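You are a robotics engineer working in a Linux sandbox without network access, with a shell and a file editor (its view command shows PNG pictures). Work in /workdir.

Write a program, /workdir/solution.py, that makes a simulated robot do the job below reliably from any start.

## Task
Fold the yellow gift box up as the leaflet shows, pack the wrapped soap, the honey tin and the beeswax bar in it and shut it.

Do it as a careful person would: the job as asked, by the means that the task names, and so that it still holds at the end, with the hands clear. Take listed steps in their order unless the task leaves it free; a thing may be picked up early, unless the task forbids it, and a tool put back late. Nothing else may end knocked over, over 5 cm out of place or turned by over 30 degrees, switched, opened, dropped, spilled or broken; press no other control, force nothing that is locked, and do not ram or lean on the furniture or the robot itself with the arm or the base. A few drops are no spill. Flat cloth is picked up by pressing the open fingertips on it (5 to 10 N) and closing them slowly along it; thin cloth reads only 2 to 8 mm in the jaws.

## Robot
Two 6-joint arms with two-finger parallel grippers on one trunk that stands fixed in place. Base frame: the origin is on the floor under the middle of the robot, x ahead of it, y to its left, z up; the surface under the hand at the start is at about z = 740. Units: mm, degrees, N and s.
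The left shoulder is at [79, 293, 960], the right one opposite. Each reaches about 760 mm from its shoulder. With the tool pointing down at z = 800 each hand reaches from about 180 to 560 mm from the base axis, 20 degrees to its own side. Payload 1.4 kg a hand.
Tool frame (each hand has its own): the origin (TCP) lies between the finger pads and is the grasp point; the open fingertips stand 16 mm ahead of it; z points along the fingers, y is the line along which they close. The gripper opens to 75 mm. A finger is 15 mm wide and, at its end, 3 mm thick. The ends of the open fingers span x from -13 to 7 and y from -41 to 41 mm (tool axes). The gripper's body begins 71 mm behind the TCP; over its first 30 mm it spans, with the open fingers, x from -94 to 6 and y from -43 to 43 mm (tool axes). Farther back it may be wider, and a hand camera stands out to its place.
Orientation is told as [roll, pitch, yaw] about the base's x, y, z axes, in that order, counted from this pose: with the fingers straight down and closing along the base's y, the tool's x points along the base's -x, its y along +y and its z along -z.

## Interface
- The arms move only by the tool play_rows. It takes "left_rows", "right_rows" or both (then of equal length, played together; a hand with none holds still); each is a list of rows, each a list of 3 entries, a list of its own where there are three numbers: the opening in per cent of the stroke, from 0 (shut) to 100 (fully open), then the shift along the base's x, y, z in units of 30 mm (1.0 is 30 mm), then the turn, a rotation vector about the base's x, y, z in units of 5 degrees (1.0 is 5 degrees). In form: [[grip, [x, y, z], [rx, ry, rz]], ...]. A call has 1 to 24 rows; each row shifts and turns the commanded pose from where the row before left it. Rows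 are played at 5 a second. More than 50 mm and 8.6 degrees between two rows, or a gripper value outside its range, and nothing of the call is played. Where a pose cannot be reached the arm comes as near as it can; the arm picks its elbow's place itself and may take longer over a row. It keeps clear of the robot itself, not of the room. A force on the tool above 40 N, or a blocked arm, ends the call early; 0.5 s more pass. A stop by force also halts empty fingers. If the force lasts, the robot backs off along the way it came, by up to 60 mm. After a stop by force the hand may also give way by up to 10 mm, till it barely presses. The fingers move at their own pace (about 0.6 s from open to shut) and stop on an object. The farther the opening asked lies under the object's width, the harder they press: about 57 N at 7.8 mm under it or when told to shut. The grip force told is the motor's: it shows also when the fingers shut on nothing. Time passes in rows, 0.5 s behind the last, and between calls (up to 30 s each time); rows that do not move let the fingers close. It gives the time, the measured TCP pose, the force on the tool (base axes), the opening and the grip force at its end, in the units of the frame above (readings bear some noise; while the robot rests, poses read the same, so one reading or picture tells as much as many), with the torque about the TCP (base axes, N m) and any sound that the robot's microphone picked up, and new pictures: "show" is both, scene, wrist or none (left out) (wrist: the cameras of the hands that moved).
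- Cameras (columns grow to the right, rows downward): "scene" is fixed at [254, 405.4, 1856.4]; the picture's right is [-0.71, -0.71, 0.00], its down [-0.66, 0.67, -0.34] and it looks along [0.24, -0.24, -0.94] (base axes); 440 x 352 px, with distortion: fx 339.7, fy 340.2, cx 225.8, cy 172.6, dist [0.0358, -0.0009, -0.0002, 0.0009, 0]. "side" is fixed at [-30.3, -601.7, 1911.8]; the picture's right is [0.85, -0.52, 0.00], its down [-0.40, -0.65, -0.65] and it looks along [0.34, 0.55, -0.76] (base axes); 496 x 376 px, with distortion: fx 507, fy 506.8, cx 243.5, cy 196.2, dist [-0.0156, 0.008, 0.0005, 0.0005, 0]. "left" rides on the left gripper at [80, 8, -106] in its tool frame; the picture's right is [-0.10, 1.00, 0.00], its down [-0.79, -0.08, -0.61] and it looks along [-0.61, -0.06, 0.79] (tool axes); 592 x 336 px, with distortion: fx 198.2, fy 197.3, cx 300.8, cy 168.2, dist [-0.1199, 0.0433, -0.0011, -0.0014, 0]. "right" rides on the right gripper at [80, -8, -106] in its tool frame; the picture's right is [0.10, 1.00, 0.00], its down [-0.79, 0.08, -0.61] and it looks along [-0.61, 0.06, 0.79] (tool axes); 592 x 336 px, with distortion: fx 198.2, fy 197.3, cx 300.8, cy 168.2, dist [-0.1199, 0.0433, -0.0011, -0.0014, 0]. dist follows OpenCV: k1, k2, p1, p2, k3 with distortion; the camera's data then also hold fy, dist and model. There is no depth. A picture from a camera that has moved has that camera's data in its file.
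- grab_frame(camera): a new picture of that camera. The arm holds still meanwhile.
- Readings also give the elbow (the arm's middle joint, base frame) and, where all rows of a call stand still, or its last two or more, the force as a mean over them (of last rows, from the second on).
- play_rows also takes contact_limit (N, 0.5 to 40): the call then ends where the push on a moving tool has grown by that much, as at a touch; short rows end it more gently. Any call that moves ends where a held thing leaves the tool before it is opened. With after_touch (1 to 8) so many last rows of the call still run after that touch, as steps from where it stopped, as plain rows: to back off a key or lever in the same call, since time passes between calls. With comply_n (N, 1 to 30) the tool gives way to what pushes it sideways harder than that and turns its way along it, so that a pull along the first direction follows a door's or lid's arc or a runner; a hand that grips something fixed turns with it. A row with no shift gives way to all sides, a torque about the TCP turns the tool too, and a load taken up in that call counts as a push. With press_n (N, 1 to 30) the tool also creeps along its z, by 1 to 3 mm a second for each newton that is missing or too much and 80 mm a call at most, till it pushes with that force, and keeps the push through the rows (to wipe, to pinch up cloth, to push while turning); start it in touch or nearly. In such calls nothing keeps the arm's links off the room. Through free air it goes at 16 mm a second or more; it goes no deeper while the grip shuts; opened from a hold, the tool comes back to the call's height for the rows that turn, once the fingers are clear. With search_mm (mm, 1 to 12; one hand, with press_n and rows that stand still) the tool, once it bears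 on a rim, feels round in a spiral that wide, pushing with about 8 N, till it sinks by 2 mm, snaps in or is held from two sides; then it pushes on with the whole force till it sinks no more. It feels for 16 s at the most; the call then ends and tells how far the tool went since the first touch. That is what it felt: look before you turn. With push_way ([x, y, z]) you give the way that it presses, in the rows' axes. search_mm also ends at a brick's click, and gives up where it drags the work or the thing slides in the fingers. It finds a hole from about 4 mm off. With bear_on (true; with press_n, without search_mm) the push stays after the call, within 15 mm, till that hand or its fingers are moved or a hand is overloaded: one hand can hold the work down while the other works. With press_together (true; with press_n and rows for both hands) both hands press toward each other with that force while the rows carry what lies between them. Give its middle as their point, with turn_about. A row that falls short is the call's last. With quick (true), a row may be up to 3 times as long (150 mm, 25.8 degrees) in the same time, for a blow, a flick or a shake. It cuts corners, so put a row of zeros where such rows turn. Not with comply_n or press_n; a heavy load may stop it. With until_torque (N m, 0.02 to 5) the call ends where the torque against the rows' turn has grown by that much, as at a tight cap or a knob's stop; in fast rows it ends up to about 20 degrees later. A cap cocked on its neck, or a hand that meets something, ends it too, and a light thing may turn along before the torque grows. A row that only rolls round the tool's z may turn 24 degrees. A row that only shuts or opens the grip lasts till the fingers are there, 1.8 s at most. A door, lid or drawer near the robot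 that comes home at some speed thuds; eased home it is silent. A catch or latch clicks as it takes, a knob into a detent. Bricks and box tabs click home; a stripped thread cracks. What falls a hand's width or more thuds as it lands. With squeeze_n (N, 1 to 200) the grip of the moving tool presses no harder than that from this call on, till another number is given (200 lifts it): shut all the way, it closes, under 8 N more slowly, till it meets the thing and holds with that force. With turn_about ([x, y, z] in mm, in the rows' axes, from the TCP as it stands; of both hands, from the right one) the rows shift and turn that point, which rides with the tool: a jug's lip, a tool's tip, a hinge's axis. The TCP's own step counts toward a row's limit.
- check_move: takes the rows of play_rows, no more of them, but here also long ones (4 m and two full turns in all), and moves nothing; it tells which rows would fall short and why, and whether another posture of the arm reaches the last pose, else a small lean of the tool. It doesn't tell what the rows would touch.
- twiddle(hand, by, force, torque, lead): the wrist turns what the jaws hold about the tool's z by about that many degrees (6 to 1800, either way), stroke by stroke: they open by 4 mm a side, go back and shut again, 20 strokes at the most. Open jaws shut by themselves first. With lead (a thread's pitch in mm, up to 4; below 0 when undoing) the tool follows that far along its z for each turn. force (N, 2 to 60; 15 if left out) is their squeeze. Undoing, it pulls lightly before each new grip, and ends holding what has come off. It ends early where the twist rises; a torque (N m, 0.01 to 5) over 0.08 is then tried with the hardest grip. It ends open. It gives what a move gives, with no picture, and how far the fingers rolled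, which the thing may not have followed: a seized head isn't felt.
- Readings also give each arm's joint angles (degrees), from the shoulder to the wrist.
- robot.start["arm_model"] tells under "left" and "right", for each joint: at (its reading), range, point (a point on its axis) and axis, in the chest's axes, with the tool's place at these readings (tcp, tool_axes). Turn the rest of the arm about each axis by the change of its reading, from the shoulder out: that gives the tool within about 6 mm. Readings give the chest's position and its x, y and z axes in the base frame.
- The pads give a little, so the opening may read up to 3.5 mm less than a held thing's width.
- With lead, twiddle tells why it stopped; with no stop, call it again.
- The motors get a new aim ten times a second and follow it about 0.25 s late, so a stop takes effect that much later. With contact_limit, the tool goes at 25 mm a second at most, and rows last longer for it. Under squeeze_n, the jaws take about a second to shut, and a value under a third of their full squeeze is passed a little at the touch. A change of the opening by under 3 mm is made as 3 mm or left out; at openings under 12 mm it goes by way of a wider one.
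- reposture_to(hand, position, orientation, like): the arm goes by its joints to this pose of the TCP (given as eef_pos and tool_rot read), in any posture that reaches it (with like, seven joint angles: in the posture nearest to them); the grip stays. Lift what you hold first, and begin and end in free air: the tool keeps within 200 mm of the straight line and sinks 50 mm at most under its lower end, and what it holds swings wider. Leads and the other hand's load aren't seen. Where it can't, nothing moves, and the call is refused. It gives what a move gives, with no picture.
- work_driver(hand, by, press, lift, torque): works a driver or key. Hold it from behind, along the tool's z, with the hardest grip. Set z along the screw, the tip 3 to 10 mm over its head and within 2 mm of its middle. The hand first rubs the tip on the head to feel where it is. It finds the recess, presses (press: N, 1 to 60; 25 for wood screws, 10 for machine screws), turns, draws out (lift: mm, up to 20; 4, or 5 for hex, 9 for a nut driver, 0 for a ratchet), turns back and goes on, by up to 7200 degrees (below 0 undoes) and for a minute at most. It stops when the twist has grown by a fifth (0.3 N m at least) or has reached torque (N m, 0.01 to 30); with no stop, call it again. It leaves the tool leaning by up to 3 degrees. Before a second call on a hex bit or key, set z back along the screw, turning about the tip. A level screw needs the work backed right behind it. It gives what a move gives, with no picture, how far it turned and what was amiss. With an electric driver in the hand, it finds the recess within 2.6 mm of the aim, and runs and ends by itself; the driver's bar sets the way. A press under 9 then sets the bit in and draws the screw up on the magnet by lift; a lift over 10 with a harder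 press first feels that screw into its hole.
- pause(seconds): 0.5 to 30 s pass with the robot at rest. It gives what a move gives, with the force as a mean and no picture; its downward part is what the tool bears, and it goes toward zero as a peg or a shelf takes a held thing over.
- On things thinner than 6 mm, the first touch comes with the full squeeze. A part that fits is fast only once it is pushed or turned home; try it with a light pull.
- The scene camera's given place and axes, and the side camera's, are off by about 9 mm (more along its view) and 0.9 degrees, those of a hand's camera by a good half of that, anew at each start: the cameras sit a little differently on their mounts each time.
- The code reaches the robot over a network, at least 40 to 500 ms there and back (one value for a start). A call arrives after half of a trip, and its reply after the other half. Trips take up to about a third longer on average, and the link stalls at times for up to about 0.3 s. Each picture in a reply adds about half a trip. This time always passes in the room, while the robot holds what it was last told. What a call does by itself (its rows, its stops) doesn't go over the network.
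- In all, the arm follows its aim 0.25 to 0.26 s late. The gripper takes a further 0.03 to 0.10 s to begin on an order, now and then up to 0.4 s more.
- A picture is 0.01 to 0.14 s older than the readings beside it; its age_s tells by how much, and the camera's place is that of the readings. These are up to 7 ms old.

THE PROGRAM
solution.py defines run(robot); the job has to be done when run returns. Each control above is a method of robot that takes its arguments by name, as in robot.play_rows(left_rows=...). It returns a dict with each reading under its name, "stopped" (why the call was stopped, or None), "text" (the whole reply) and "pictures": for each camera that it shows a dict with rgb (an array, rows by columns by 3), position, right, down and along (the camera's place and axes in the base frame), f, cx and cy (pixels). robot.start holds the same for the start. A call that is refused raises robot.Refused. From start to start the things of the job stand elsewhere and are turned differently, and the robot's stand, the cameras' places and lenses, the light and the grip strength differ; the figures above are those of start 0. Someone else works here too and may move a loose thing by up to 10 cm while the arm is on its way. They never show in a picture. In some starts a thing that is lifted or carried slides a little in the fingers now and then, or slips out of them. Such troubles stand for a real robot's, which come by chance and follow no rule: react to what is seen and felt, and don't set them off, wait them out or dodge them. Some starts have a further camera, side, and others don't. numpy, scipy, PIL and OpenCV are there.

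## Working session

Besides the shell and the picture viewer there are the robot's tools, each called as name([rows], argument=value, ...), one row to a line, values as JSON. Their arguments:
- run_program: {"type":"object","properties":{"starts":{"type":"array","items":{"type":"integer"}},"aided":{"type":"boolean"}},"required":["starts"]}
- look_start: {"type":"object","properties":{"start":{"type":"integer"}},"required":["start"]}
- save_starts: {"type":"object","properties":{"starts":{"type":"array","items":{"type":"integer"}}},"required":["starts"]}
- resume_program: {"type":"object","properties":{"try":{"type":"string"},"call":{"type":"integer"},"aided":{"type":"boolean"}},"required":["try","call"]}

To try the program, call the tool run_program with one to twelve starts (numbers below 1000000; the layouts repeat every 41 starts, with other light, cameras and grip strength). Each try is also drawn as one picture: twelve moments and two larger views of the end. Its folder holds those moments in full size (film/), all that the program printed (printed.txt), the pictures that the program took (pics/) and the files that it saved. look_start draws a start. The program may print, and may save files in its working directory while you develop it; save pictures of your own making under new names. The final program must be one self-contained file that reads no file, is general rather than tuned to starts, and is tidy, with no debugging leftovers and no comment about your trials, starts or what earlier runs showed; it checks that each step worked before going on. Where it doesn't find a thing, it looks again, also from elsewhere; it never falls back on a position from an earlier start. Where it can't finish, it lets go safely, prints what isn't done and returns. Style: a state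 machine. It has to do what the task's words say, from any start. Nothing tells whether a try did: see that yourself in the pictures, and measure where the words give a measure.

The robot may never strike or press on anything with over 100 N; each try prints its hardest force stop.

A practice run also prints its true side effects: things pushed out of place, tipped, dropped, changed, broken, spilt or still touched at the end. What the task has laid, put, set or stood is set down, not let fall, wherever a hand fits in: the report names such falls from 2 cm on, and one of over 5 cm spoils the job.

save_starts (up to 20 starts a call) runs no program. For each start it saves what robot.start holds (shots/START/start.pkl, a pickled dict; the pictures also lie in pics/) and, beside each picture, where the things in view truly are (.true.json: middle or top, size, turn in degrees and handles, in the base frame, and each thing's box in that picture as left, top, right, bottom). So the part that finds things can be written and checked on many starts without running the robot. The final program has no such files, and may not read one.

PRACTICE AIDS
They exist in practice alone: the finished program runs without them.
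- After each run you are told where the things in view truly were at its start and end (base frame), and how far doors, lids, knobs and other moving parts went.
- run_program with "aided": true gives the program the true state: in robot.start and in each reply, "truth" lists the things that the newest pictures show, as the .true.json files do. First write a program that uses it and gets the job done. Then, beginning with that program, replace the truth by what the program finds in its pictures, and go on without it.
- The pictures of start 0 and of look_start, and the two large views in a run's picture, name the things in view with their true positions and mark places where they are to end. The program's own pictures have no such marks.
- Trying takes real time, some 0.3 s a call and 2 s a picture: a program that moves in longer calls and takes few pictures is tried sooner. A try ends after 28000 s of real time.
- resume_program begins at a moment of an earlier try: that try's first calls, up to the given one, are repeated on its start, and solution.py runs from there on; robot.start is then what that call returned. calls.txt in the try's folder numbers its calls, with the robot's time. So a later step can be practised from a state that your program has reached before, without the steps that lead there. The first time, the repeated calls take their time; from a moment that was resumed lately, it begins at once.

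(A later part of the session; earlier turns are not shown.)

```bash
cd /workdir; cat > xlib.py <<'E'
import numpy as np, cv2, pickle, math
from scipy.spatial.transform import Rotation as Rot
np.set_printoptions(precision=1,suppress=True,linewidth=200)
R0=np.diag([-1.,1,-1])
def rpy2R(r): return Rot.from_euler('xyz',r,degrees=True).as_matrix()@R0
def R2rpy(R): return Rot.from_matrix(R@R0).as_euler('xyz',degrees=True)
def rv(v): return Rot.from_rotvec(v,degrees=True).as_matrix()
def logR(R): return Rot.from_matrix(R).as_rotvec(degrees=True)
class X:
    def __init__(s,robot):
        s.r=robot; s.last=robot.start; s.cmd={}; s.grip={}; s.n=0
        for h in('left','right'):
            s.cmd[h]=s.meas(h); s.grip[h]=min(100,s.last[h+'_finger_gap']/.75)
    def meas(s,h): return np.array(s.last[h+'_eef_pos'],float), rpy2R(s.last[h+'_tool_rot'])
    def show(s,tag=''):
        for h in('left','right'):
            p,R=s.meas(h)
            print(tag,'t',s.last['t'],h,'pos',p,'rot',R2rpy(R),'err',p-s.cmd[h][0],logR(R@s.cmd[h][1].T),'F',s.last[h+'_wrist_force'],'gap',s.last[h+'_finger_gap'],s.last['stopped'] or '')
    def go(s,left=None,right=None,step=30,rstep=7,n=None,**kw):
        T={h:t for h,t in(('left',left),('right',right)) if t is not None}
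        N=1
        D={}
        for h,t in T.items():
            p=s.cmd[h][0] if t[0] is None else np.array(t[0],float)
            R=s.cmd[h][1] if t[1] is None else (np.array(t[1]) if np.ndim(t[1])==2 else rpy2R(t[1]))
            if len(t)>2: s.grip[h]=t[2]
            D[h]=(p-s.cmd[h][0],logR(R@s.cmd[h][1].T)); s.cmd[h]=(p,R)
            N=max(N,math.ceil(np.linalg.norm(D[h][0])/step),math.ceil(np.linalg.norm(D[h][1])/rstep))
        N=n or N
        left=N
        while left>0:
            k=min(24,left); left-=k
            a={h+'_rows':[[float(s.grip[h]),(D[h][0]/N/30).tolist(),(D[h][1]/N/5).tolist()]]*k for h in T}
            s.last=s.r.play_rows(**a,**kw)
            if s.last['stopped']: print('STOP',s.last['text']); break
        return s.last
    def pic(s,cam,name):
        r=s.r.grab_frame(camera=cam); p=r['pictures'][cam]
        pickle.dump((p,{k:v for k,v in s.last.items() if k!='pictures'},r.get('truth')),open(name+'.pkl','wb'))
        return p
E
cat > solution.py <<'E'
from xlib import *
def run(robot):
    x=X(robot); x.show()
    print(robot.start.keys()); print([t['name'] for t in robot.start.get('truth',[])] if isinstance(robot.start.get('truth'),list) else robot.start.get('truth'))
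    x.go(left=([400,200,950],[0,0,0])); x.show('a'); print(x.last['text'])
    x.go(left=([400,200,950],[0,0,0])); x.show('same')
    x.go(left=([400,200,950],[0,0,0])); x.show('same')
    x.go(left=([480,200,900],[0,0,0])); x.show('b')
    x.pic('left','blank1')
    x.go(left=([400,200,950],[0,0,0])); x.show('a')
    x.go(left=([420,200,950],[0,20,0])); x.show('a')
    x.pic('left','blank2')
    x.go(left=([560,400,980],[0,-10,35])); x.show('c')
    x.pic('left','leaf1')
    x.go(left=([620,440,960],[0,-10,35],100)); x.show('c')
    x.pic('left','leaf2')
    x.pic('side','side')
E
```

```text
(no output)
```

run_program(starts=[0], aided=true)

```text
start 0: the program crashed; ended at 0 s after 0 calls; force stops 0; side effects: none; picture: runs/003_start0/film.png
truly, at the start (base frame, mm): yellow gift box middle [371.0, 201.0, 741.0], turned -100.0 degrees; wrapped soap middle [510.0, -228.0, 756.0], turned -108.0 degrees; yellow gift box inside top [375.0, 200.0, 743.0], turned -100.0 degrees; honey tin middle [338.0, -181.0, 757.0], turned -105.0 degrees; beeswax bar middle [425.0, -204.0, 756.0], turned -101.0 degrees; goods board middle [425.0, -204.0, 744.0], turned -105.0 degrees; yellow gift box front wall middle [284.0, 216.0, 741.0], turned to 0.0 degrees (shut 90.0, open 0.0); yellow gift box back wall middle [458.0, 186.0, 741.0], turned to -0.0 degrees (shut 90.0, open 0.0); yellow gift box right outer wall middle [349.0, 78.0, 741.0], turned to -0.0 degrees (shut 90.0, open 0.0); yellow gift box right front ear middle [267.0, 110.0, 741.0], turned to -0.0 degrees (shut 90.0, open 0.0); yellow gift box right back ear middle [437.0, 80.0, 741.0], turned to 0.0 degrees (shut 90.0, open 0.0); yellow gift box left front ear middle [304.0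, 322.0, 741.0], turned to -0.0 degrees (shut 90.0, open 0.0); yellow gift box left outer wall middle [392.0, 324.0, 741.0], turned to -0.0 degrees (shut 90.0, open 0.0); yellow gift box right wall top middle [342.0, 39.0, 741.0], turned to 0.0 degrees (shut 90.0, open 0.0); yellow gift box left back ear middle [474.0, 292.0, 741.0], turned to 0.0 degrees (shut 90.0, open 0.0); yellow gift box left wall top middle [399.0, 363.0, 741.0], turned to 0.0 degrees (shut 90.0, open 0.0)
truly, at the end (base frame, mm): yellow gift box middle [371.0, 201.0, 741.0], turned -100.0 degrees; wrapped soap middle [510.0, -228.0, 756.0], turned -108.0 degrees; yellow gift box inside top [375.0, 200.0, 743.0], turned -100.0 degrees; honey tin middle [338.0, -181.0, 757.0], turned -105.0 degrees; beeswax bar middle [425.0, -204.0, 756.0], turned -101.0 degrees; goods board middle [425.0, -204.0, 744.0], turned -105.0 degrees; yellow gift box front wall middle [284.0, 216.0, 741.0], turned to 0.0 degrees (shut 90.0, open 0.0); yellow gift box back wall middle [458.0, 186.0, 741.0], turned to -0.0 degrees (shut 90.0, open 0.0); yellow gift box right outer wall middle [349.0, 78.0, 741.0], turned to -0.0 degrees (shut 90.0, open 0.0); yellow gift box right front ear middle [267.0, 110.0, 741.0], turned to -0.0 degrees (shut 90.0, open 0.0); yellow gift box right back ear middle [437.0, 80.0, 741.0], turned to 0.0 degrees (shut 90.0, open 0.0); yellow gift box left front ear middle [304.0, 322.0, 741.0], turned to -0.0 degrees (shut 90.0, open 0.0); yellow gift box left outer wall middle [392.0, 324.0, 741.0], turned to -0.0 degrees (shut 90.0, open 0.0); yellow gift box right wall top middle [342.0, 39.0, 741.0], turned to 0.0 degrees (shut 90.0, open 0.0); yellow gift box left back ear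 middle [474.0, 292.0, 741.0], turned to 0.0 degrees (shut 90.0, open 0.0); yellow gift box left wall top middle [399.0, 363.0, 741.0], turned to 0.0 degrees (shut 90.0, open 0.0)
truly, parts that move: yellow gift box front wall turns from 90 (shut) to 0 (open) degrees: 0 at the start, 0 to 0 on the way, 0 at the end; yellow gift box back wall turns from 90 (shut) to 0 (open) degrees: -0 at the start, -0 to -0 on the way, -0 at the end; yellow gift box right outer wall turns from 90 (shut) to 0 (open) degrees: -0 at the start, -0 to -0 on the way, -0 at the end; yellow gift box right front ear turns from 90 (shut) to 0 (open) degrees: -0 at the start, -0 to -0 on the way, -0 at the end; yellow gift box right back ear turns from 90 (shut) to 0 (open) degrees: 0 at the start, 0 to 0 on the way, 0 at the end; yellow gift box left front ear turns from 90 (shut) to 0 (open) degrees: -0 at the start, -0 to -0 on the way, -0 at the end; yellow gift box left outer wall turns from 90 (shut) to 0 (open) degrees: -0 at the start, -0 to -0 on the way, -0 at the end; yellow gift box right wall top turns from 90 (shut) to 0 (open) degrees: 0 at the start, 0 to 0 on the way, 0 at the end
Traceback (most recent call last):
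  File "solution.py", line 1, in <module>
    from xlib import *
ModuleNotFoundError: No module named 'xlib'
```

```bash
cd /workdir; tail -n +2 solution.py > e1.py; cat xlib.py e1.py > solution.py
```

```text
(no output)
```

run_program(starts=[0], aided=true)

```text
start 0: the program ran to its end; ended at 12 s after 13 calls; force stops 0; side effects: none; picture: runs/004_start0/film.png
truly, at the start (base frame, mm): yellow gift box middle [371.0, 201.0, 741.0], turned -100.0 degrees; wrapped soap middle [510.0, -228.0, 756.0], turned -108.0 degrees; yellow gift box inside top [375.0, 200.0, 743.0], turned -100.0 degrees; honey tin middle [338.0, -181.0, 757.0], turned -105.0 degrees; beeswax bar middle [425.0, -204.0, 756.0], turned -101.0 degrees; goods board middle [425.0, -204.0, 744.0], turned -105.0 degrees; yellow gift box front wall middle [284.0, 216.0, 741.0], turned to 0.0 degrees (shut 90.0, open 0.0); yellow gift box back wall middle [458.0, 186.0, 741.0], turned to -0.0 degrees (shut 90.0, open 0.0); yellow gift box right outer wall middle [349.0, 78.0, 741.0], turned to -0.0 degrees (shut 90.0, open 0.0); yellow gift box right front ear middle [267.0, 110.0, 741.0], turned to -0.0 degrees (shut 90.0, open 0.0); yellow gift box right back ear middle [437.0, 80.0, 741.0], turned to 0.0 degrees (shut 90.0, open 0.0); yellow gift box left front ear middle [304.0, 322.0, 741.0], turned to -0.0 degrees (shut 90.0, open 0.0); yellow gift box left outer wall middle [392.0, 324.0, 741.0], turned to -0.0 degrees (shut 90.0, open 0.0); yellow gift box right wall top middle [342.0, 39.0, 741.0], turned to 0.0 degrees (shut 90.0, open 0.0); yellow gift box left back ear middle [474.0, 292.0, 741.0], turned to 0.0 degrees (shut 90.0, open 0.0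); yellow gift box left wall top middle [399.0, 363.0, 741.0], turned to 0.0 degrees (shut 90.0, open 0.0)
truly, at the end (base frame, mm): yellow gift box middle [371.0, 201.0, 741.0], turned -100.0 degrees; wrapped soap middle [510.0, -228.0, 756.0], turned -108.0 degrees; yellow gift box inside top [375.0, 200.0, 743.0], turned -100.0 degrees; honey tin middle [338.0, -181.0, 757.0], turned -105.0 degrees; beeswax bar middle [425.0, -204.0, 756.0], turned -101.0 degrees; goods board middle [425.0, -204.0, 744.0], turned -105.0 degrees; yellow gift box left lid wing middle [559.0, 273.0, 741.0], turned to 0.0 degrees (shut 90.0, open 0.0); yellow gift box left back ear middle [474.0, 292.0, 741.0], turned to 0.0 degrees (shut 90.0, open 0.0); yellow gift box left inner wall middle [406.0, 402.0, 741.0], turned to 0.0 degrees (shut 90.0, open 0.0); yellow gift box right inner wall middle [336.0, 0.0, 741.0], turned to 0.0 degrees (shut 90.0, open 0.0); yellow gift box left wall top middle [399.0, 363.0, 741.0], turned to 0.0 degrees (shut 90.0, open 0.0); box leaflet middle [805.0, 448.0, 873.0], turned -94.0 degrees; yellow gift box left outer wall middle [392.0, 324.0, 741.0], turned to -0.0 degrees (shut 90.0, open 0.0); yellow gift box right wall top middle [342.0, 39.0, 741.0], turned to 0.0 degrees (shut 90.0, open 0.0); yellow gift box lid middle [543.0, 171.0, 741.0], turned to -0.0 degrees (shut 90.0, open 0.0); yellow gift box back wall middle [458.0, 186.0, 741.0], turned to -0.0 degrees (shut 90.0, open 0.0)
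truly, parts that move: yellow gift box front wall turns from 90 (shut) to 0 (open) degrees: 0 at the start, 0 to 0 on the way, 0 at the end; yellow gift box back wall turns from 90 (shut) to 0 (open) degrees: -0 at the start, -0 to -0 on the way, -0 at the end; yellow gift box right outer wall turns from 90 (shut) to 0 (open) degrees: -0 at the start, -0 to -0 on the way, -0 at the end; yellow gift box right front ear turns from 90 (shut) to 0 (open) degrees: -0 at the start, -0 to -0 on the way, -0 at the end; yellow gift box right back ear turns from 90 (shut) to 0 (open) degrees: 0 at the start, 0 to 0 on the way, 0 at the end; yellow gift box left front ear turns from 90 (shut) to 0 (open) degrees: -0 at the start, -0 to -0 on the way, -0 at the end; yellow gift box left outer wall turns from 90 (shut) to 0 (open) degrees: -0 at the start, -0 to -0 on the way, -0 at the end; yellow gift box right wall top turns from 90 (shut) to 0 (open) degrees: 0 at the start, 0 to 0 on the way, 0 at the end

t: 1.1
left_eef_pos: [397.3, 198.4, 950.1]
left_tool_rot: [0.2, -0.4, 0.0]
left_wrist_force: [-6.3, 1.9, -3.1]
left_moment: [0.0, -0.04, 0.07]
left_finger_gap: 75.0
left_gripper_force: 0.0
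left_joint angles: [15.0, 27.3, 0.0, 77.4, 75.0, 90.3, 15.1]
left_elbow: [195.9, 263.1, 1195.0]
right_eef_pos: [346.9, -187.5, 953.1]
right_tool_rot: [0.3, 0.1, 0.0]
right_wrist_force: [-1.0, -0.4, -0.2]
right_moment: [-0.01, 0.0, 0.01]
right_finger_gap: 75.0
right_gripper_force: 0.1
right_joint angles: [18.6, 17.2, 0.0, 90.8, 72.0, 89.7, 18.7]
right_elbow: [152.9, -269.0, 1211.8]
left joints allow a turn about the tool's z of: [140.0, -100.0]
chest position: [0.1, -0.1, 960.2]
chest axes: [[1.0, 0.0, 0.0], [0.0, 1.0, 0.0], [0.0, 0.0, 1.0]]
same t 1.9 left pos [397.7 198.3 950.2] rot [ 0.2 -0.5  0.1] err [-2.3 -1.7  0.2] [ 0.2 -0.5  0.1] F [-3.0, -0.4, -1.1] gap 75.0 
same t 1.9 right pos [ 346.9 -187.5  953.1] rot [0.3 0.1 0. ] err [ 0.  -0.2  0. ] [0. 0. 0.] F [0.5, -0.6, -0.7] gap 75.0 
same t 2.8 left pos [397.7 198.3 950.2] rot [ 0.1 -0.5  0.1] err [-2.3 -1.7  0.2] [ 0.1 -0.5  0.1] F [-3.1, 0.3, -0.6] gap 75.0 
same t 2.8 right pos [ 346.9 -187.5  953.1] rot [0.3 0.1 0. ] err [ 0.  -0.2  0. ] [0. 0. 0.] F [-0.1, 0.0, 0.7] gap 75.0 
b t 4.3 left pos [478.7 200.5 902.1] rot [ 0.2 -0.6  0. ] err [-1.3  0.5  2.1] [ 0.2 -0.6  0. ] F [-10.1, 3.1, -1.3] gap 75.0 
b t 4.3 right pos [ 346.9 -187.5  953.1] rot [0.3 0.1 0. ] err [ 0.  -0.2  0. ] [0. 0. 0.] F [-0.9, -0.4, 0.3] gap 75.0 
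a t 6.1 left pos [398.7 201.3 948.6] rot [0.3 0.4 0. ] err [-1.3  1.3 -1.4] [ 0.3  0.4 -0. ] F [5.9, -1.4, 1.0] gap 75.0 
a t 6.1 right pos [ 346.9 -187.5  953.1] rot [0.3 0.1 0. ] err [ 0.  -0.2  0. ] [0. 0. 0.] F [-0.7, 0.7, -0.7] gap 75.0 
a t 7.2 left pos [407.3 199.8 950.1] rot [-0.   7.7 -0.1] err [-12.7  -0.2   0.1] [ -0.  -12.3  -0.1] F [-5.8, 0.4, -1.9] gap 75.0 
a t 7.2 right pos [ 346.9 -187.5  953.1] rot [0.3 0.1 0. ] err [ 0.  -0.2  0. ] [0. 0. 0.] F [0.1, 0.3, -0.6] gap 75.0 
c t 10.2 left pos [548.3 399.8 979.8] rot [ -0.2 -21.9  34.6] err [-11.7  -0.2  -0.2] [ 6.6 -9.9 -0.5] F [-11.2, -1.7, -5.6] gap 75.0 
c t 10.2 right pos [ 346.9 -187.5  953.1] rot [0.3 0.1 0. ] err [ 0.  -0.2  0. ] [0. 0. 0.] F [0.6, -0.2, 0.4] gap 75.0 
c t 11.4 left pos [564.8 410.2 977.1] rot [ -0.5 -22.8  35.1] err [-55.2 -29.8  17.1] [  7.  -10.8  -0. ] F [-3.9, -1.2, -0.1] gap 75.0 
c t 11.4 right pos [ 346.9 -187.5  953.1] rot [0.3 0.1 0. ] err [ 0.  -0.2  0. ] [0. 0. 0.] F [0.1, -0.1, 0.0] gap 75.0
```

```bash
cd /workdir; ls runs/004_start0 runs/004_start0/*/; cat runs/004_start0/calls.txt | head -20; head -c 1500 runs/004_start0/printed.txt; python3 -c "
import pickle,cv2,numpy as np
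for n in ['leaf2','blank1','blank2']:
    p=pickle.load(open('runs/004_start0/%s.pkl'%n,'rb'))[0]
    im=p['rgb'][...,::-1]
    if n=='leaf2': im=im[::-1,::-1]
    cv2.imwrite('v/%s.png'%n, cv2.resize(im,None,fx=2.5,fy=2.5,interpolation=cv2.INTER_CUBIC))
"
```

```text
runs/004_start0:
blank1.pkl
blank2.pkl
calls.txt
film
film.png
leaf1.pkl
leaf2.pkl
pics
printed.txt
side.pkl
solution.py

runs/004_start0/film/:
00_0s.png
01_0s.png
02_6s.png
03_6s.png
04_6s.png
05_6s.png
06_11s.png
07_11s.png
08_11s.png
09_11s.png
10_12s.png
11_12s.png

runs/004_start0/pics/:
000_left.json
000_left.png
000_right.json
000_right.png
000_scene.json
000_scene.png
000_side.json
000_side.png
005_left.json
005_left.png
009_left.json
009_left.png
011_left.json
011_left.png
014_left.json
014_left.png
015_side.json
015_side.png
1 1.1 s play_rows
2 1.9 s play_rows
3 2.8 s play_rows
4 4.3 s play_rows
5 4.5 s grab_frame
6 6.1 s play_rows
7 7.2 s play_rows
8 7.4 s grab_frame
9 10.2 s play_rows
10 10.4 s grab_frame
11 11.4 s play_rows
12 11.5 s grab_frame
13 11.8 s grab_frame
 t 0.0 left pos [350.  184.3 953.7] rot [ 0.1 -0.2 -0. ] err [0. 0. 0.] [0. 0. 0.] F [0.3, 0.3, 0.0] gap 75.0 
 t 0.0 right pos [ 346.9 -187.3  953.1] rot [0.3 0.1 0. ] err [0. 0. 0.] [0. 0. 0.] F [0.0, -0.1, -0.6] gap 75.0 
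dict_keys(['stopped', 'text', 't', 'left_eef_pos', 'left_tool_rot', 'left_wrist_force', 'left_moment', 'left_finger_gap', 'left_gripper_force', 'left_joint angles', 'left_elbow', 'right_eef_pos', 'right_tool_rot', 'right_wrist_force', 'right_moment', 'right_finger_gap', 'right_gripper_force', 'right_joint angles', 'right_elbow', 'chest position', 'chest axes', 'truth', 'pictures', 'arm_model'])
['yellow gift box', 'wrapped soap', 'yellow gift box inside', 'honey tin', 'beeswax bar', 'goods board', 'yellow gift box front wall', 'yellow gift box back wall', 'yellow gift box right outer wall', 'yellow gift box right front ear', 'yellow gift box right back ear', 'yellow gift box left front ear', 'yellow gift box left outer wall', 'yellow gift box right wall top', 'yellow gift box left back ear', 'yellow gift box left wall top']
a t 1.1 left pos [397.3 198.4 950.1] rot [ 0.2 -0.4  0. ] err [-2.7 -1.6  0.1] [ 0.2 -0.4  0. ] F [-6.3, 1.9, -3.1] gap 75.0 
a t 1.1 right pos [ 346.9 -187.5  953.1] rot [0.3 0.1 0. ] err [ 0.  -0.2  0. ] [0. 0. 0.] F [-1.0, -0.4, -0.2] gap 75.0 
t: 1.1
left_eef_pos: [397.3, 198.4, 950.1]
left_tool_rot: [0.2, -0.4, 0.0]
left_wrist_force: [-6.3, 1.9, -3.1]
left_moment: [0.0, -0.04, 0.07]
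left_finger_gap: 75.0
left_gripper_force: 0.0
le
```

View /workdir/v/leaf2.png

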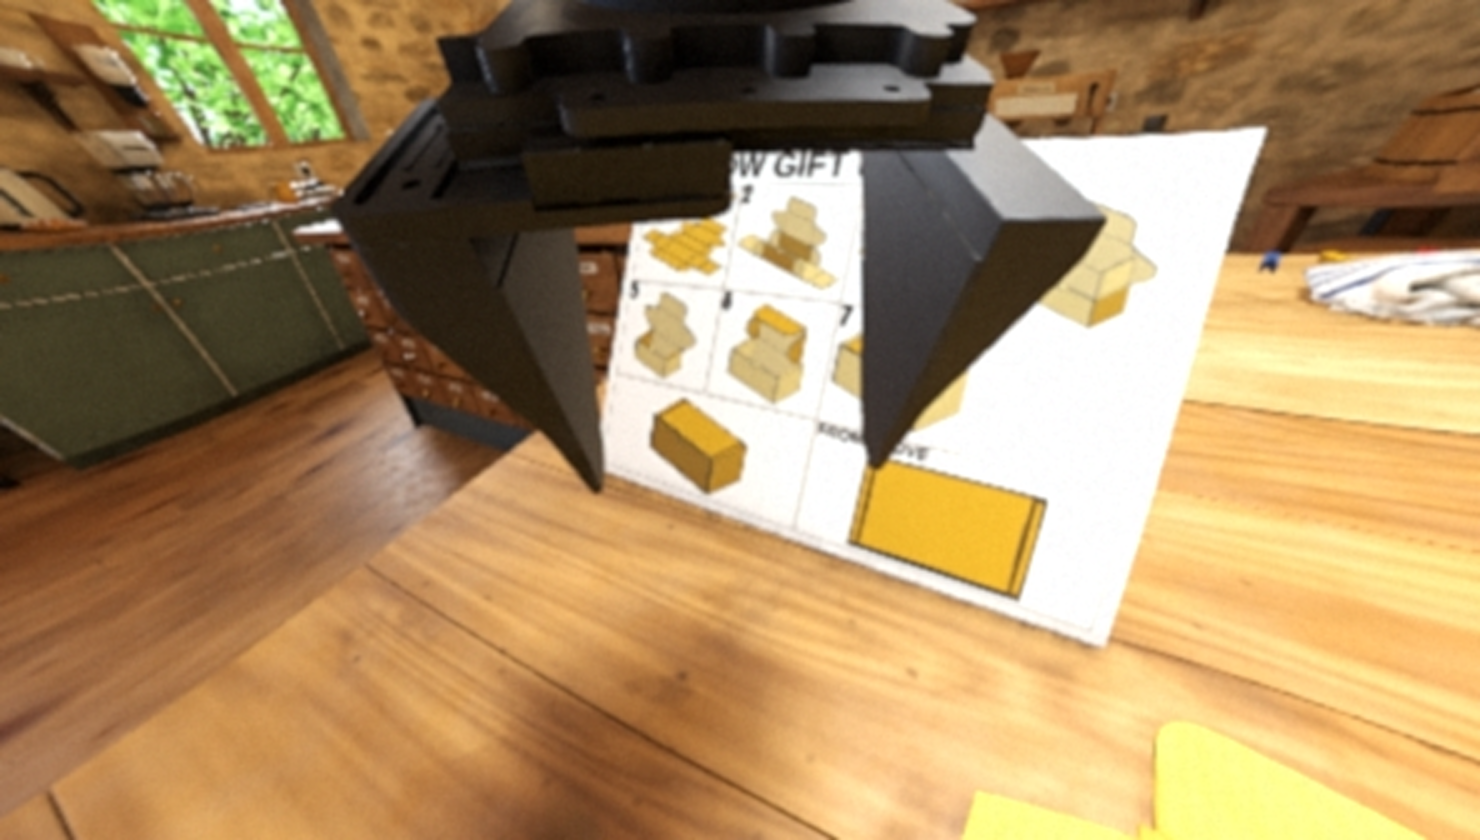

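```bash
cd /workdir; cat > leaf.py <<'E'
import pickle,cv2,numpy as np
def quad(im):
    hsv=cv2.cvtColor(im,cv2.COLOR_BGR2HSV)
    m=((hsv[...,1]<60)&(hsv[...,2]>150)).astype(np.uint8)
    n,l,st,_=cv2.connectedComponentsWithStats(m)
    k=1+np.argmax(st[1:,4])
    c=max(cv2.findContours((l==k).astype(np.uint8),cv2.RETR_EXTERNAL,cv2.CHAIN_APPROX_NONE)[0],key=len)
    return cv2.convexHull(c)
s=pickle.load(open('shots/0/start.pkl','rb'))
im=s['pictures']['scene']['rgb'][...,::-1]
W,H=1200,900
src=np.float32([[-3,566],[386,306],[520,508],[215,746]])/3-1/3
H0=cv2.getPerspectiveTransform(src,np.float32([[0,0],[W,0],[W,H],[0,H]]))
ref=cv2.warpPerspective(im,H0,(W,H),flags=cv2.INTER_CUBIC)
sift=cv2.SIFT_create()
rs=cv2.resize(ref,None,fx=.5,fy=.5)
k0,d0=sift.detectAndCompute(rs,None)
acc=np.zeros((H,W,3));ws=np.zeros((H,W,1))
for i in range(40):
    im=pickle.load(open('shots/%d/start.pkl'%i,'rb'))['pictures']['scene']['rgb'][...,::-1]
    big=cv2.resize(im,None,fx=3,fy=3,interpolation=cv2.INTER_CUBIC)
    k,d=sift.detectAndCompute(big,None)
    m=[a for a,b in cv2.BFMatcher().knnMatch(d0,d,2) if a.distance<.8*b.distance]
    if len(m)<12: continue
    Hh,inl=cv2.findHomography(np.float32([k[a.trainIdx].pt for a in m]),np.float32([k0[a.queryIdx].pt for a in m]),cv2.RANSAC,4)
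    if Hh is None or inl.sum()<12: continue
    w=cv2.warpPerspective(big,Hh,(W//2,H//2)); mk=cv2.warpPerspective(np.ones(big.shape[:2],np.uint8),Hh,(W//2,H//2))
    try: cc,M=cv2.findTransformECC(cv2.cvtColor(rs,6),cv2.cvtColor(w,6),np.eye(3,dtype=np.float32),cv2.MOTION_HOMOGRAPHY,(3,100,1e-6),cv2.erode(mk,np.ones((9,9))),5)
    except Exception: continue
    if cc<.85: continue
    Hf=np.diag([2,2,1.])@np.linalg.inv(M)@Hh
    w=cv2.warpPerspective(big,Hf,(W,H),flags=cv2.INTER_CUBIC); mk=cv2.warpPerspective(np.ones(big.shape[:2],np.uint8),Hf,(W,H))
    mk=cv2.erode(mk,np.ones((9,9)))[...,None]
    acc+=w*mk; ws+=mk; print(i,round(cc,2),end='; ')
a=acc/np.maximum(ws,1)
a=a+2.5*(a-cv2.GaussianBlur(a,(0,0),5))
cv2.imwrite('v/leaf.png',np.clip(a,0,255).astype(np.uint8))
E
python3 leaf.py
```

```text
0 1.0; 1 0.98; 2 0.97; 3 0.97; 5 0.98; 6 0.98; 7 0.97; 8 0.98; 9 0.99; 10 0.98; 11 0.96; 12 0.98; 13 0.98; 15 0.98; 16 0.95; 17 0.97; 18 0.98; 19 0.98; 20 0.97; 21 0.98; 22 0.98; 23 0.97; 24 0.96; 25 0.97; 26 0.98; 27 0.99; 29 0.98; 30 0.97; 31 0.98; 32 0.97; 33 0.97; 34 0.97; 35 0.98; 36 0.98; 37 0.98; 38 0.95; 39 0.97; 
```

View /workdir/v/leaf.png

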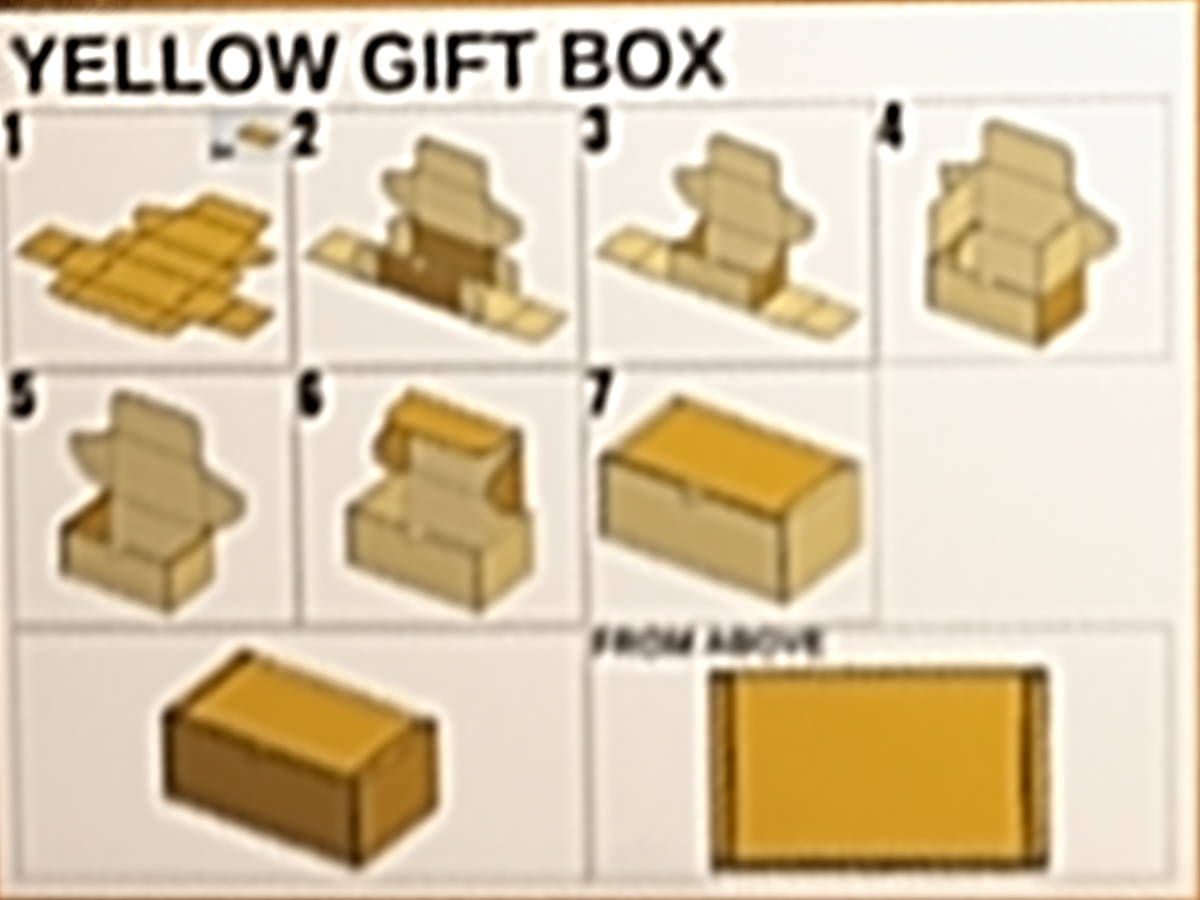

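View /workdir/runs/004_start0/film.png

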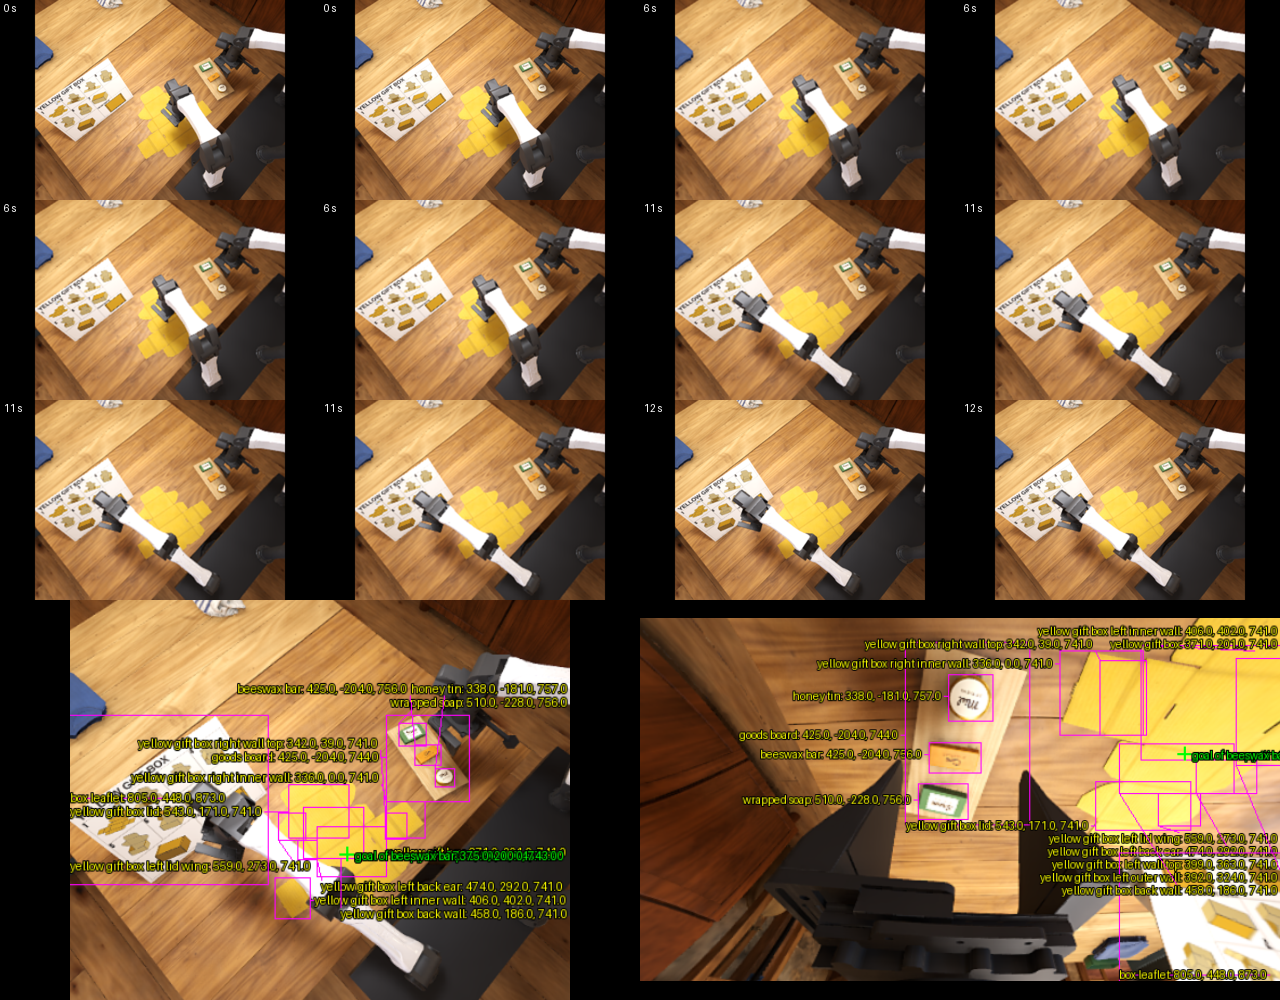

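```bash
cd /workdir
cat > kin.py <<'E'
import numpy as np, pickle
from scipy.spatial.transform import Rotation as Rot
s=pickle.load(open('/workdir/shots/0/start.pkl','rb'))
def fk(m,q,chest=np.array([0,0,960.])):
    R=np.eye(3);t=np.zeros(3)
    for a,p,ax,qq in zip(m['at'],m['point'],m['axis'],q):
        ax=np.array(ax);p=np.array(p)
        if not ax.any(): continue
        r=Rot.from_rotvec(ax/np.linalg.norm(ax)*(qq-a),degrees=True).as_matrix()
        t=t+R@(p-r@p); R=R@r
    return R@np.array(m['tcp'])+t+chest, R@np.array(m['tool_axes']).T
if __name__=='__main__':
    np.set_printoptions(precision=3,suppress=True,linewidth=200)
    for h in('left','right'):
        m=s['arm_model'][h]
        # express at the posture with J1=0,J5=90,J6=0
        P=np.array(m['point']);A=np.array(m['axis'])
        n=A[1]; u=np.cross(n,[0,0,1])
        for i in range(7): print(h,i,(P[i]-P[0])@u,(P[i]-P[0])@n,P[i][2])
        for q in([0,0,0,90,90,90,0],[10,0,0,90,90,90,0],[0,10,0,90,90,90,0],[0,0,0,100,90,90,0],[0,0,0,90,80,90,0],[0,0,0,90,90,100,0],[0,0,0,90,90,90,10]):
            p,R=fk(m,q); print(q,p,Rot.from_matrix(R@np.diag([-1,1,-1])).as_rotvec(degrees=True))
E
python3 kin.py
```

```text
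left 0 0.0 0.0 -40.9
left 1 20.018670000000014 -0.014280000000019255 0.0
left 2 20.018670000000014 -0.014280000000019255 0.0
left 3 101.04192000000002 -0.058590000000006734 251.2
left 4 352.74323000000004 -0.04332999999998361 234.1
left 5 392.43148 0.018270000000021706 160.3
left 6 353.02652 0.05536999999999597 124.8
[0, 0, 0, 90, 90, 90, 0] [ 281.038  300.01  1043.742] [ 0.003 -0.005 -0.   ]
[10, 0, 0, 90, 90, 90, 0] [ 277.681  261.627 1043.742] [  0.002  -0.005 -10.   ]
[0, 10, 0, 90, 90, 90, 0] [ 292.525  300.011 1007.563] [ 0.002  9.995 -0.001]
[0, 0, 0, 100, 90, 90, 0] [ 246.691  300.01  1011.563] [ 0.002  9.995 -0.001]
[0, 0, 0, 90, 80, 90, 0] [ 323.42   300.011 1039.757] [  0.003 -10.005  -0.   ]
[0, 0, 0, 90, 90, 100, 0] [ 281.037  328.889 1046.266] [10.003 -0.004 -0.   ]
[0, 0, 0, 90, 90, 90, 10] [ 281.693  292.38  1043.742] [ 0.002 -0.005 10.   ]
right 0 0.0 0.0 -40.9
right 1 19.954499999999996 0.013469999999977264 0.0
right 2 19.954499999999996 0.013469999999977264 0.0
right 3 98.15933999999999 -0.02094000000002212 252.2
right 4 349.72482 0.059669999999997 233.4
right 5 389.19084 0.02517000000000914 159.4
right 6 349.66209000000003 0.18642000000000547 124.1
[0, 0, 0, 90, 90, 90, 0] [ 281.06  -299.957 1043.703] [-0.001  0.    -0.004]
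[10, 0, 0, 90, 90, 90, 0] [ 277.694 -261.572 1043.703] [-0.001  0.     9.996]
[0, 10, 0, 90, 90, 90, 0] [ 292.539 -299.958 1007.51 ] [-0.001 10.    -0.004]
[0, 0, 0, 100, 90, 90, 0] [ 246.689 -299.957 1011.536] [-0.001 10.    -0.004]
[0, 0, 0, 90, 80, 90, 0] [ 323.454 -299.958 1039.71 ] [ -0.001 -10.     -0.004]
[0, 0, 0, 90, 90, 100, 0] [ 281.059 -328.833 1046.225] [-10.001   0.     -0.004]
[0, 0, 0, 90, 90, 90, 10] [ 281.74  -292.327 1043.703] [ -0.001   0.    -10.004]
```

```bash
cd /workdir; cat >> xlib.py <<'E'
def ik(h,p,R):
    """joint angles (6) and margin (deg; <0 unreachable)"""
    sg=1 if h=='left' else -1
    W=np.asarray(p,float)-166.5*R[:,2]-44*R[:,0]-[60,300*sg,960]
    az=math.atan2(W[1],W[0]); u=np.array([math.cos(az),math.sin(az),0]); n=np.array([-u[1],u[0],0])
    z=R[:,2]; pitch=math.atan2(-z@u,-z[2]); roll=math.asin(np.clip(z@n,-1,1))
    d=-math.sin(pitch)*u-math.cos(pitch)*np.array([0,0,1.]); J=W-73.8*d
    r,zz=J@u-20,J[2]; L=math.hypot(r,zz); L1,L2=264,252.2
    c=(L1*L1+L*L-L2*L2)/(2*L1*L)
    over=L-(L1+L2)
    a=math.acos(np.clip(c,-1,1)); q2=math.atan2(r,zz)-a
    e=np.array([r-L1*math.sin(q2),zz-L1*math.cos(q2)])
    q3=math.degrees(math.atan2(e[0],e[1])-q2)+13.76; q2=math.degrees(q2)
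    q4=math.degrees(pitch)+180-q2-q3
    x0=-math.cos(pitch)*u+math.sin(pitch)*np.array([0,0,1.])
    q6=-math.degrees(math.atan2(np.cross(x0,R[:,0])@z,x0@R[:,0]))
    q=np.array([-sg*math.degrees(az),q2,q3,q4,90+sg*math.degrees(roll),sg*q6])
    lo=np.array([-148,-88,25,-88,2,-118]);hi=np.array([173,118,175,88,178,118])
    return q,min((q-lo).min(),(hi-q).min(),-over if over>0 else 99)
def cam_model(p):
    K=np.array([[p['f'],0,p['cx']],[0,p['fy'],p['cy']],[0,0,1]]); Rc=np.array([p['right'],p['down'],p['along']])
    U,_,V=np.linalg.svd(Rc); return K,np.array(p['dist']),U@V,np.array(p['position'])
def proj(P,K,D,Rc,C):
    Q=(np.atleast_2d(P)-C)@Rc.T; x=Q[:,:2]/Q[:,2:]; r2=(x**2).sum(1,keepdims=True)
    xd=x*(1+D[0]*r2+D[1]*r2**2)+np.c_[2*D[2]*x[:,0]*x[:,1]+D[3]*(r2[:,0]+2*x[:,0]**2),D[2]*(r2[:,0]+2*x[:,1]**2)+2*D[3]*x[:,0]*x[:,1]]
    return xd*[K[0,0],K[1,1]]+K[:2,2]
def rays(uv,K,D,Rc):
    x=cv2.undistortPointsIter(np.float64(uv).reshape(-1,1,2),K,D,None,None,(3,50,1e-9)).reshape(-1,2)
    d=np.c_[x,np.ones(len(x))]@Rc
    return d/np.linalg.norm(d,axis=1,keepdims=True)
E
cat > e2.py <<'E'
def run(robot):
    x=X(robot)
    Rb=rv([0,0,-10]); c=np.array([371,201,740.])
    def B(*p): return c+Rb@np.array(p,float)
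    x.go(left=(B(40,0,60),[0,0,-10])); 
    for g in(100,66,33,0):
        x.go(left=(None,None,g),n=3); x.pic('left','fing%d'%g)
    x.go(left=(None,None,100),n=3)
    for i,(p,r) in enumerate([((40,110,45),[0,10,-10]),((40,200,45),[0,10,-10]),((-60,90,45),[0,10,-10]),((160,90,45),[0,0,-10]),((240,30,60),[0,-20,-10]),((30,-130,45),[0,0,-10]),((40,0,200),[0,5,-10]),((150,0,200),[0,0,-10])]):
        print(ik('left',B(*p),rpy2R(r)))
        x.go(left=(B(*p),r)); x.pic('left','bl%d'%i)
    # the left gripper seen by the right camera
    x.go(left=([400,100,850],[0,0,0],60))
    x.go(right=([380,-120,830],[75,0,0],100))
    x.pic('right','g0')
    x.go(right=([470,-60,850],[75,0,0],100))
    x.pic('right','g1')
    x.go(right=([380,-120,830],[75,0,0],100))
    x.go(left=([400,100,850],[0,0,-90],60))
    x.pic('right','g2')
    x.go(left=([400,60,850],[0,0,80],60))
    x.pic('right','g3')
    x.show()
if __name__=='__main__':
    print(ik('left',[350,184.3,953.7],rpy2R([0.1,-.2,0])),ik('right',[346.9,-187.3,953.1],rpy2R([0.3,.1,0])))
    for p in([380,-120,830],[470,-60,850]): print(ik('right',p,rpy2R([75,0,0])))
    print(ik('left',[400,100,850],rpy2R([0,0,-90])),ik('left',[400,60,850],rpy2R([0,0,80])))
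E
cat xlib.py e2.py > solution.py; python3 solution.py
```

```text
(array([19.2, 17.9, 89.7, 72.2, 90.2, 19.2]), np.float64(15.792950449159804)) (array([18.7, 17.2, 90.9, 71.9, 89.7, 18.7]), np.float64(16.052884390718575))
(array([  3. ,  43.9, 114.1,  10.9,  15.3,  11.5]), np.float64(13.2932276487535))
(array([ 9.9, 52.7, 91.8,  2.8, 17.9, 34. ]), np.float64(15.905543962149466))
(array([ 35.7,  37.1,  85.2,  57.7,  90. , -54.3]), np.float64(30.294136584855664)) (array([ 29.5,  33.1,  91.8,  55.1,  90. , 109.5]), np.float64(8.50213294885424))
```

```bash
cd /workdir; python3 - <<'E'
s=open('e2.py').read()
a=s.index("    x.go(left=([400,100,850],[0,0,0],60))"); b=s.index("    x.show()")
s=s[:a]+'''    x.go(left=([400,100,850],[0,0,0],60))
    x.go(right=([440,-100,850],[80,0,0],100))
    x.go(right=([470,-50,830],[80,0,0],100))
    x.go(left=([370,30,790],[0,0,0],60))
    x.pic('right','g0')
    x.go(left=([400,50,790],[0,0,-45],60))
    x.pic('right','g1')
    x.go(left=([400,60,790],[0,0,-90],60))
    x.pic('right','g2')
    x.go(left=([390,60,790],[0,0,80],60))
    x.pic('right','g3')
'''+s[b:]
open('e2.py','w').write(s)
E
cat xlib.py e2.py > solution.py
```

```text
(no output)
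```

run_program(starts=[0])

```text
start 0: the program ran to its end; ended at 47 s after 38 calls; force stops 0; side effects: none; picture: runs/005_start0/film.png
truly, at the start (base frame, mm): yellow gift box middle [371.0, 201.0, 741.0], turned -100.0 degrees; wrapped soap middle [510.0, -228.0, 756.0], turned -108.0 degrees; yellow gift box inside top [375.0, 200.0, 743.0], turned -100.0 degrees; honey tin middle [338.0, -181.0, 757.0], turned -105.0 degrees; beeswax bar middle [425.0, -204.0, 756.0], turned -101.0 degrees; goods board middle [425.0, -204.0, 744.0], turned -105.0 degrees; yellow gift box front wall middle [284.0, 216.0, 741.0], turned to 0.0 degrees (shut 90.0, open 0.0); yellow gift box back wall middle [458.0, 186.0, 741.0], turned to -0.0 degrees (shut 90.0, open 0.0); yellow gift box right outer wall middle [349.0, 78.0, 741.0], turned to -0.0 degrees (shut 90.0, open 0.0); yellow gift box right front ear middle [267.0, 110.0, 741.0], turned to -0.0 degrees (shut 90.0, open 0.0); yellow gift box right back ear middle [437.0, 80.0, 741.0], turned to 0.0 degrees (shut 90.0, open 0.0); yellow gift box left front ear middle [304.0, 322.0, 741.0], turned to -0.0 degrees (shut 90.0, open 0.0); yellow gift box left outer wall middle [392.0, 324.0, 741.0], turned to -0.0 degrees (shut 90.0, open 0.0); yellow gift box right wall top middle [342.0, 39.0, 741.0], turned to 0.0 degrees (shut 90.0, open 0.0); yellow gift box left back ear middle [474.0, 292.0, 741.0], turned to 0.0 degrees (shut 90.0, open 0.0); yellow gift box left wall top middle [399.0, 363.0, 741.0], turned to 0.0 degrees (shut 90.0, open 0.0)
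truly, at the end (base frame, mm): yellow gift box middle [371.0, 201.0, 741.0], turned -100.0 degrees; wrapped soap middle [510.0, -228.0, 756.0], turned -108.0 degrees; yellow gift box inside top [375.0, 200.0, 743.0], turned -100.0 degrees; honey tin middle [338.0, -181.0, 757.0], turned -105.0 degrees; beeswax bar middle [425.0, -204.0, 756.0], turned -101.0 degrees; yellow gift box right outer wall middle [349.0, 78.0, 741.0], turned to -0.0 degrees (shut 90.0, open 0.0); yellow gift box right wall top middle [342.0, 39.0, 741.0], turned to 0.0 degrees (shut 90.0, open 0.0); yellow gift box right front ear middle [267.0, 110.0, 741.0], turned to -0.0 degrees (shut 90.0, open 0.0); yellow gift box right inner wall middle [336.0, 0.0, 741.0], turned to 0.0 degrees (shut 90.0, open 0.0); yellow gift box right back ear middle [437.0, 80.0, 741.0], turned to 0.0 degrees (shut 90.0, open 0.0); yellow gift box front wall middle [284.0, 216.0, 741.0], turned to 0.0 degrees (shut 90.0, open 0.0); yellow gift box right lid wing middle [524.0, 69.0, 741.0], turned to 0.0 degrees (shut 90.0, open 0.0); yellow gift box back wall middle [458.0, 186.0, 741.0], turned to -0.0 degrees (shut 90.0, open 0.0); goods board middle [425.0, -204.0, 744.0], turned -105.0 degrees; yellow gift box lid middle [543.0, 171.0, 741.0], turned to -0.0 degrees (shut 90.0, open 0.0); yellow gift box left front ear middle [304.0, 322.0, 741.0], turned to -0.0 degrees (shut 90.0, open 0.0)
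truly, parts that move: yellow gift box front wall turns from 90 (shut) to 0 (open) degrees: 0 at the start, 0 to 0 on the way, 0 at the end; yellow gift box back wall turns from 90 (shut) to 0 (open) degrees: -0 at the start, -0 to -0 on the way, -0 at the end; yellow gift box right outer wall turns from 90 (shut) to 0 (open) degrees: -0 at the start, -0 to -0 on the way, -0 at the end; yellow gift box right front ear turns from 90 (shut) to 0 (open) degrees: -0 at the start, -0 to -0 on the way, -0 at the end; yellow gift box right back ear turns from 90 (shut) to 0 (open) degrees: 0 at the start, 0 to 0 on the way, 0 at the end; yellow gift box left front ear turns from 90 (shut) to 0 (open) degrees: -0 at the start, -0 to -0 on the way, -0 at the end; yellow gift box left outer wall turns from 90 (shut) to 0 (open) degrees: -0 at the start, -0 to -0 on the way, -0 at the end; yellow gift box right wall top turns from 90 (shut) to 0 (open) degrees: 0 at the start, 0 to 0 on the way, 0 at the end
(array([ 1.3, 51.5, 78.2, 60.2, 91.5, -8.5]), np.float64(27.804810745939392))
(array([ -9.8,  56.5,  68.6,  64.4,  93.4, -19.5]), np.float64(23.648676072577928))
(array([  2.1,  32.9, 112.6,  44.5,  91.4,  -7.8]), np.float64(43.53625240730332))
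(array([ 5. , 77.2, 25.1, 77.7, 90. , -5. ]), np.float64(0.08992535836116389))
(array([11.4, 71.7, 32.6, 55.8, 90.5,  1.3]), np.float64(7.578447907459584))
(array([33.6, 46.2, 85.3, 48.5, 90. , 23.6]), np.float64(39.51967461592808))
(array([15.9, 36.8, 66. , 82.2, 89.5,  5.9]), np.float64(5.817358607839424))
(array([ 14.8,  66.2,  13.8, 100. ,  90. ,   4.8]), -29.531997358443732)
 t 46.3 left pos [325.5  71.2 787.1] rot [ 0.5  2.4 80. ] err [-64.5  11.2  -2.9] [-2.3  0.9 -0. ] F [4.8, -1.4, -1.5] gap 44.6 
 t 46.3 right pos [469.4 -50.7 832.3] rot [80.2 -0.2  0. ] err [-0.6 -0.7  2.3] [ 0.2 -0.2  0. ] F [-1.0, -0.4, 1.4] gap 75.0
```

```bash
cd /workdir; cat > mont.py <<'E'
import sys,pickle,cv2,numpy as np,glob
def load(f):
    if f.endswith('.png'): return cv2.imread(f)
    return pickle.load(open(f,'rb'))[0]['rgb'][...,::-1].copy()
def mont(files,out='v/m.png',cols=3,scale=1.0,gamma=1,crop=None):
    ims=[]
    for f in files:
        im=load(f)
        if crop: im=im[crop[1]:crop[3],crop[0]:crop[2]]
        im=(255*(im/255.)**gamma).astype(np.uint8)
        im=cv2.resize(im,None,fx=scale,fy=scale,interpolation=cv2.INTER_CUBIC)
        cv2.putText(im,f.split('/')[-1].rsplit('.',1)[0],(4,16),0,.55,(255,0,0),2); ims.append(im)
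    h=max(i.shape[0] for i in ims);w=max(i.shape[1] for i in ims)
    rows=-(-len(ims)//cols); o=np.zeros((rows*h,cols*w,3),np.uint8)
    for k,i in enumerate(ims): o[k//cols*h:k//cols*h+i.shape[0],k%cols*w:k%cols*w+i.shape[1]]=i
    cv2.imwrite(out,o)
if __name__=='__main__':
    import argparse
    a=argparse.ArgumentParser();a.add_argument('names',nargs='+');a.add_argument('-r',default=None);a.add_argument('-c',type=int,default=3);a.add_argument('-s',type=float,default=1);a.add_argument('-g',type=float,default=1);a.add_argument('-o',default='v/m.png');a.add_argument('-k',default=None)
    a=a.parse_args(); r=sorted(glob.glob('runs/%s*'%(a.r or '')))[-1]
    fs=[]
    for n in a.names: fs+=sorted(glob.glob(r+'/'+n+('' if n.endswith('.png') else '.pkl')))
    mont(fs,a.o,a.c,a.s,a.g,eval(a.k) if a.k else None)
E
python3 mont.py 'g?' -c 2 -s 1.4 -g 0.5 -o v/a.png; python3 mont.py 'bl?' fing0 -c 3 -s 1 -o v/b.png
```

```text
(no output)
```

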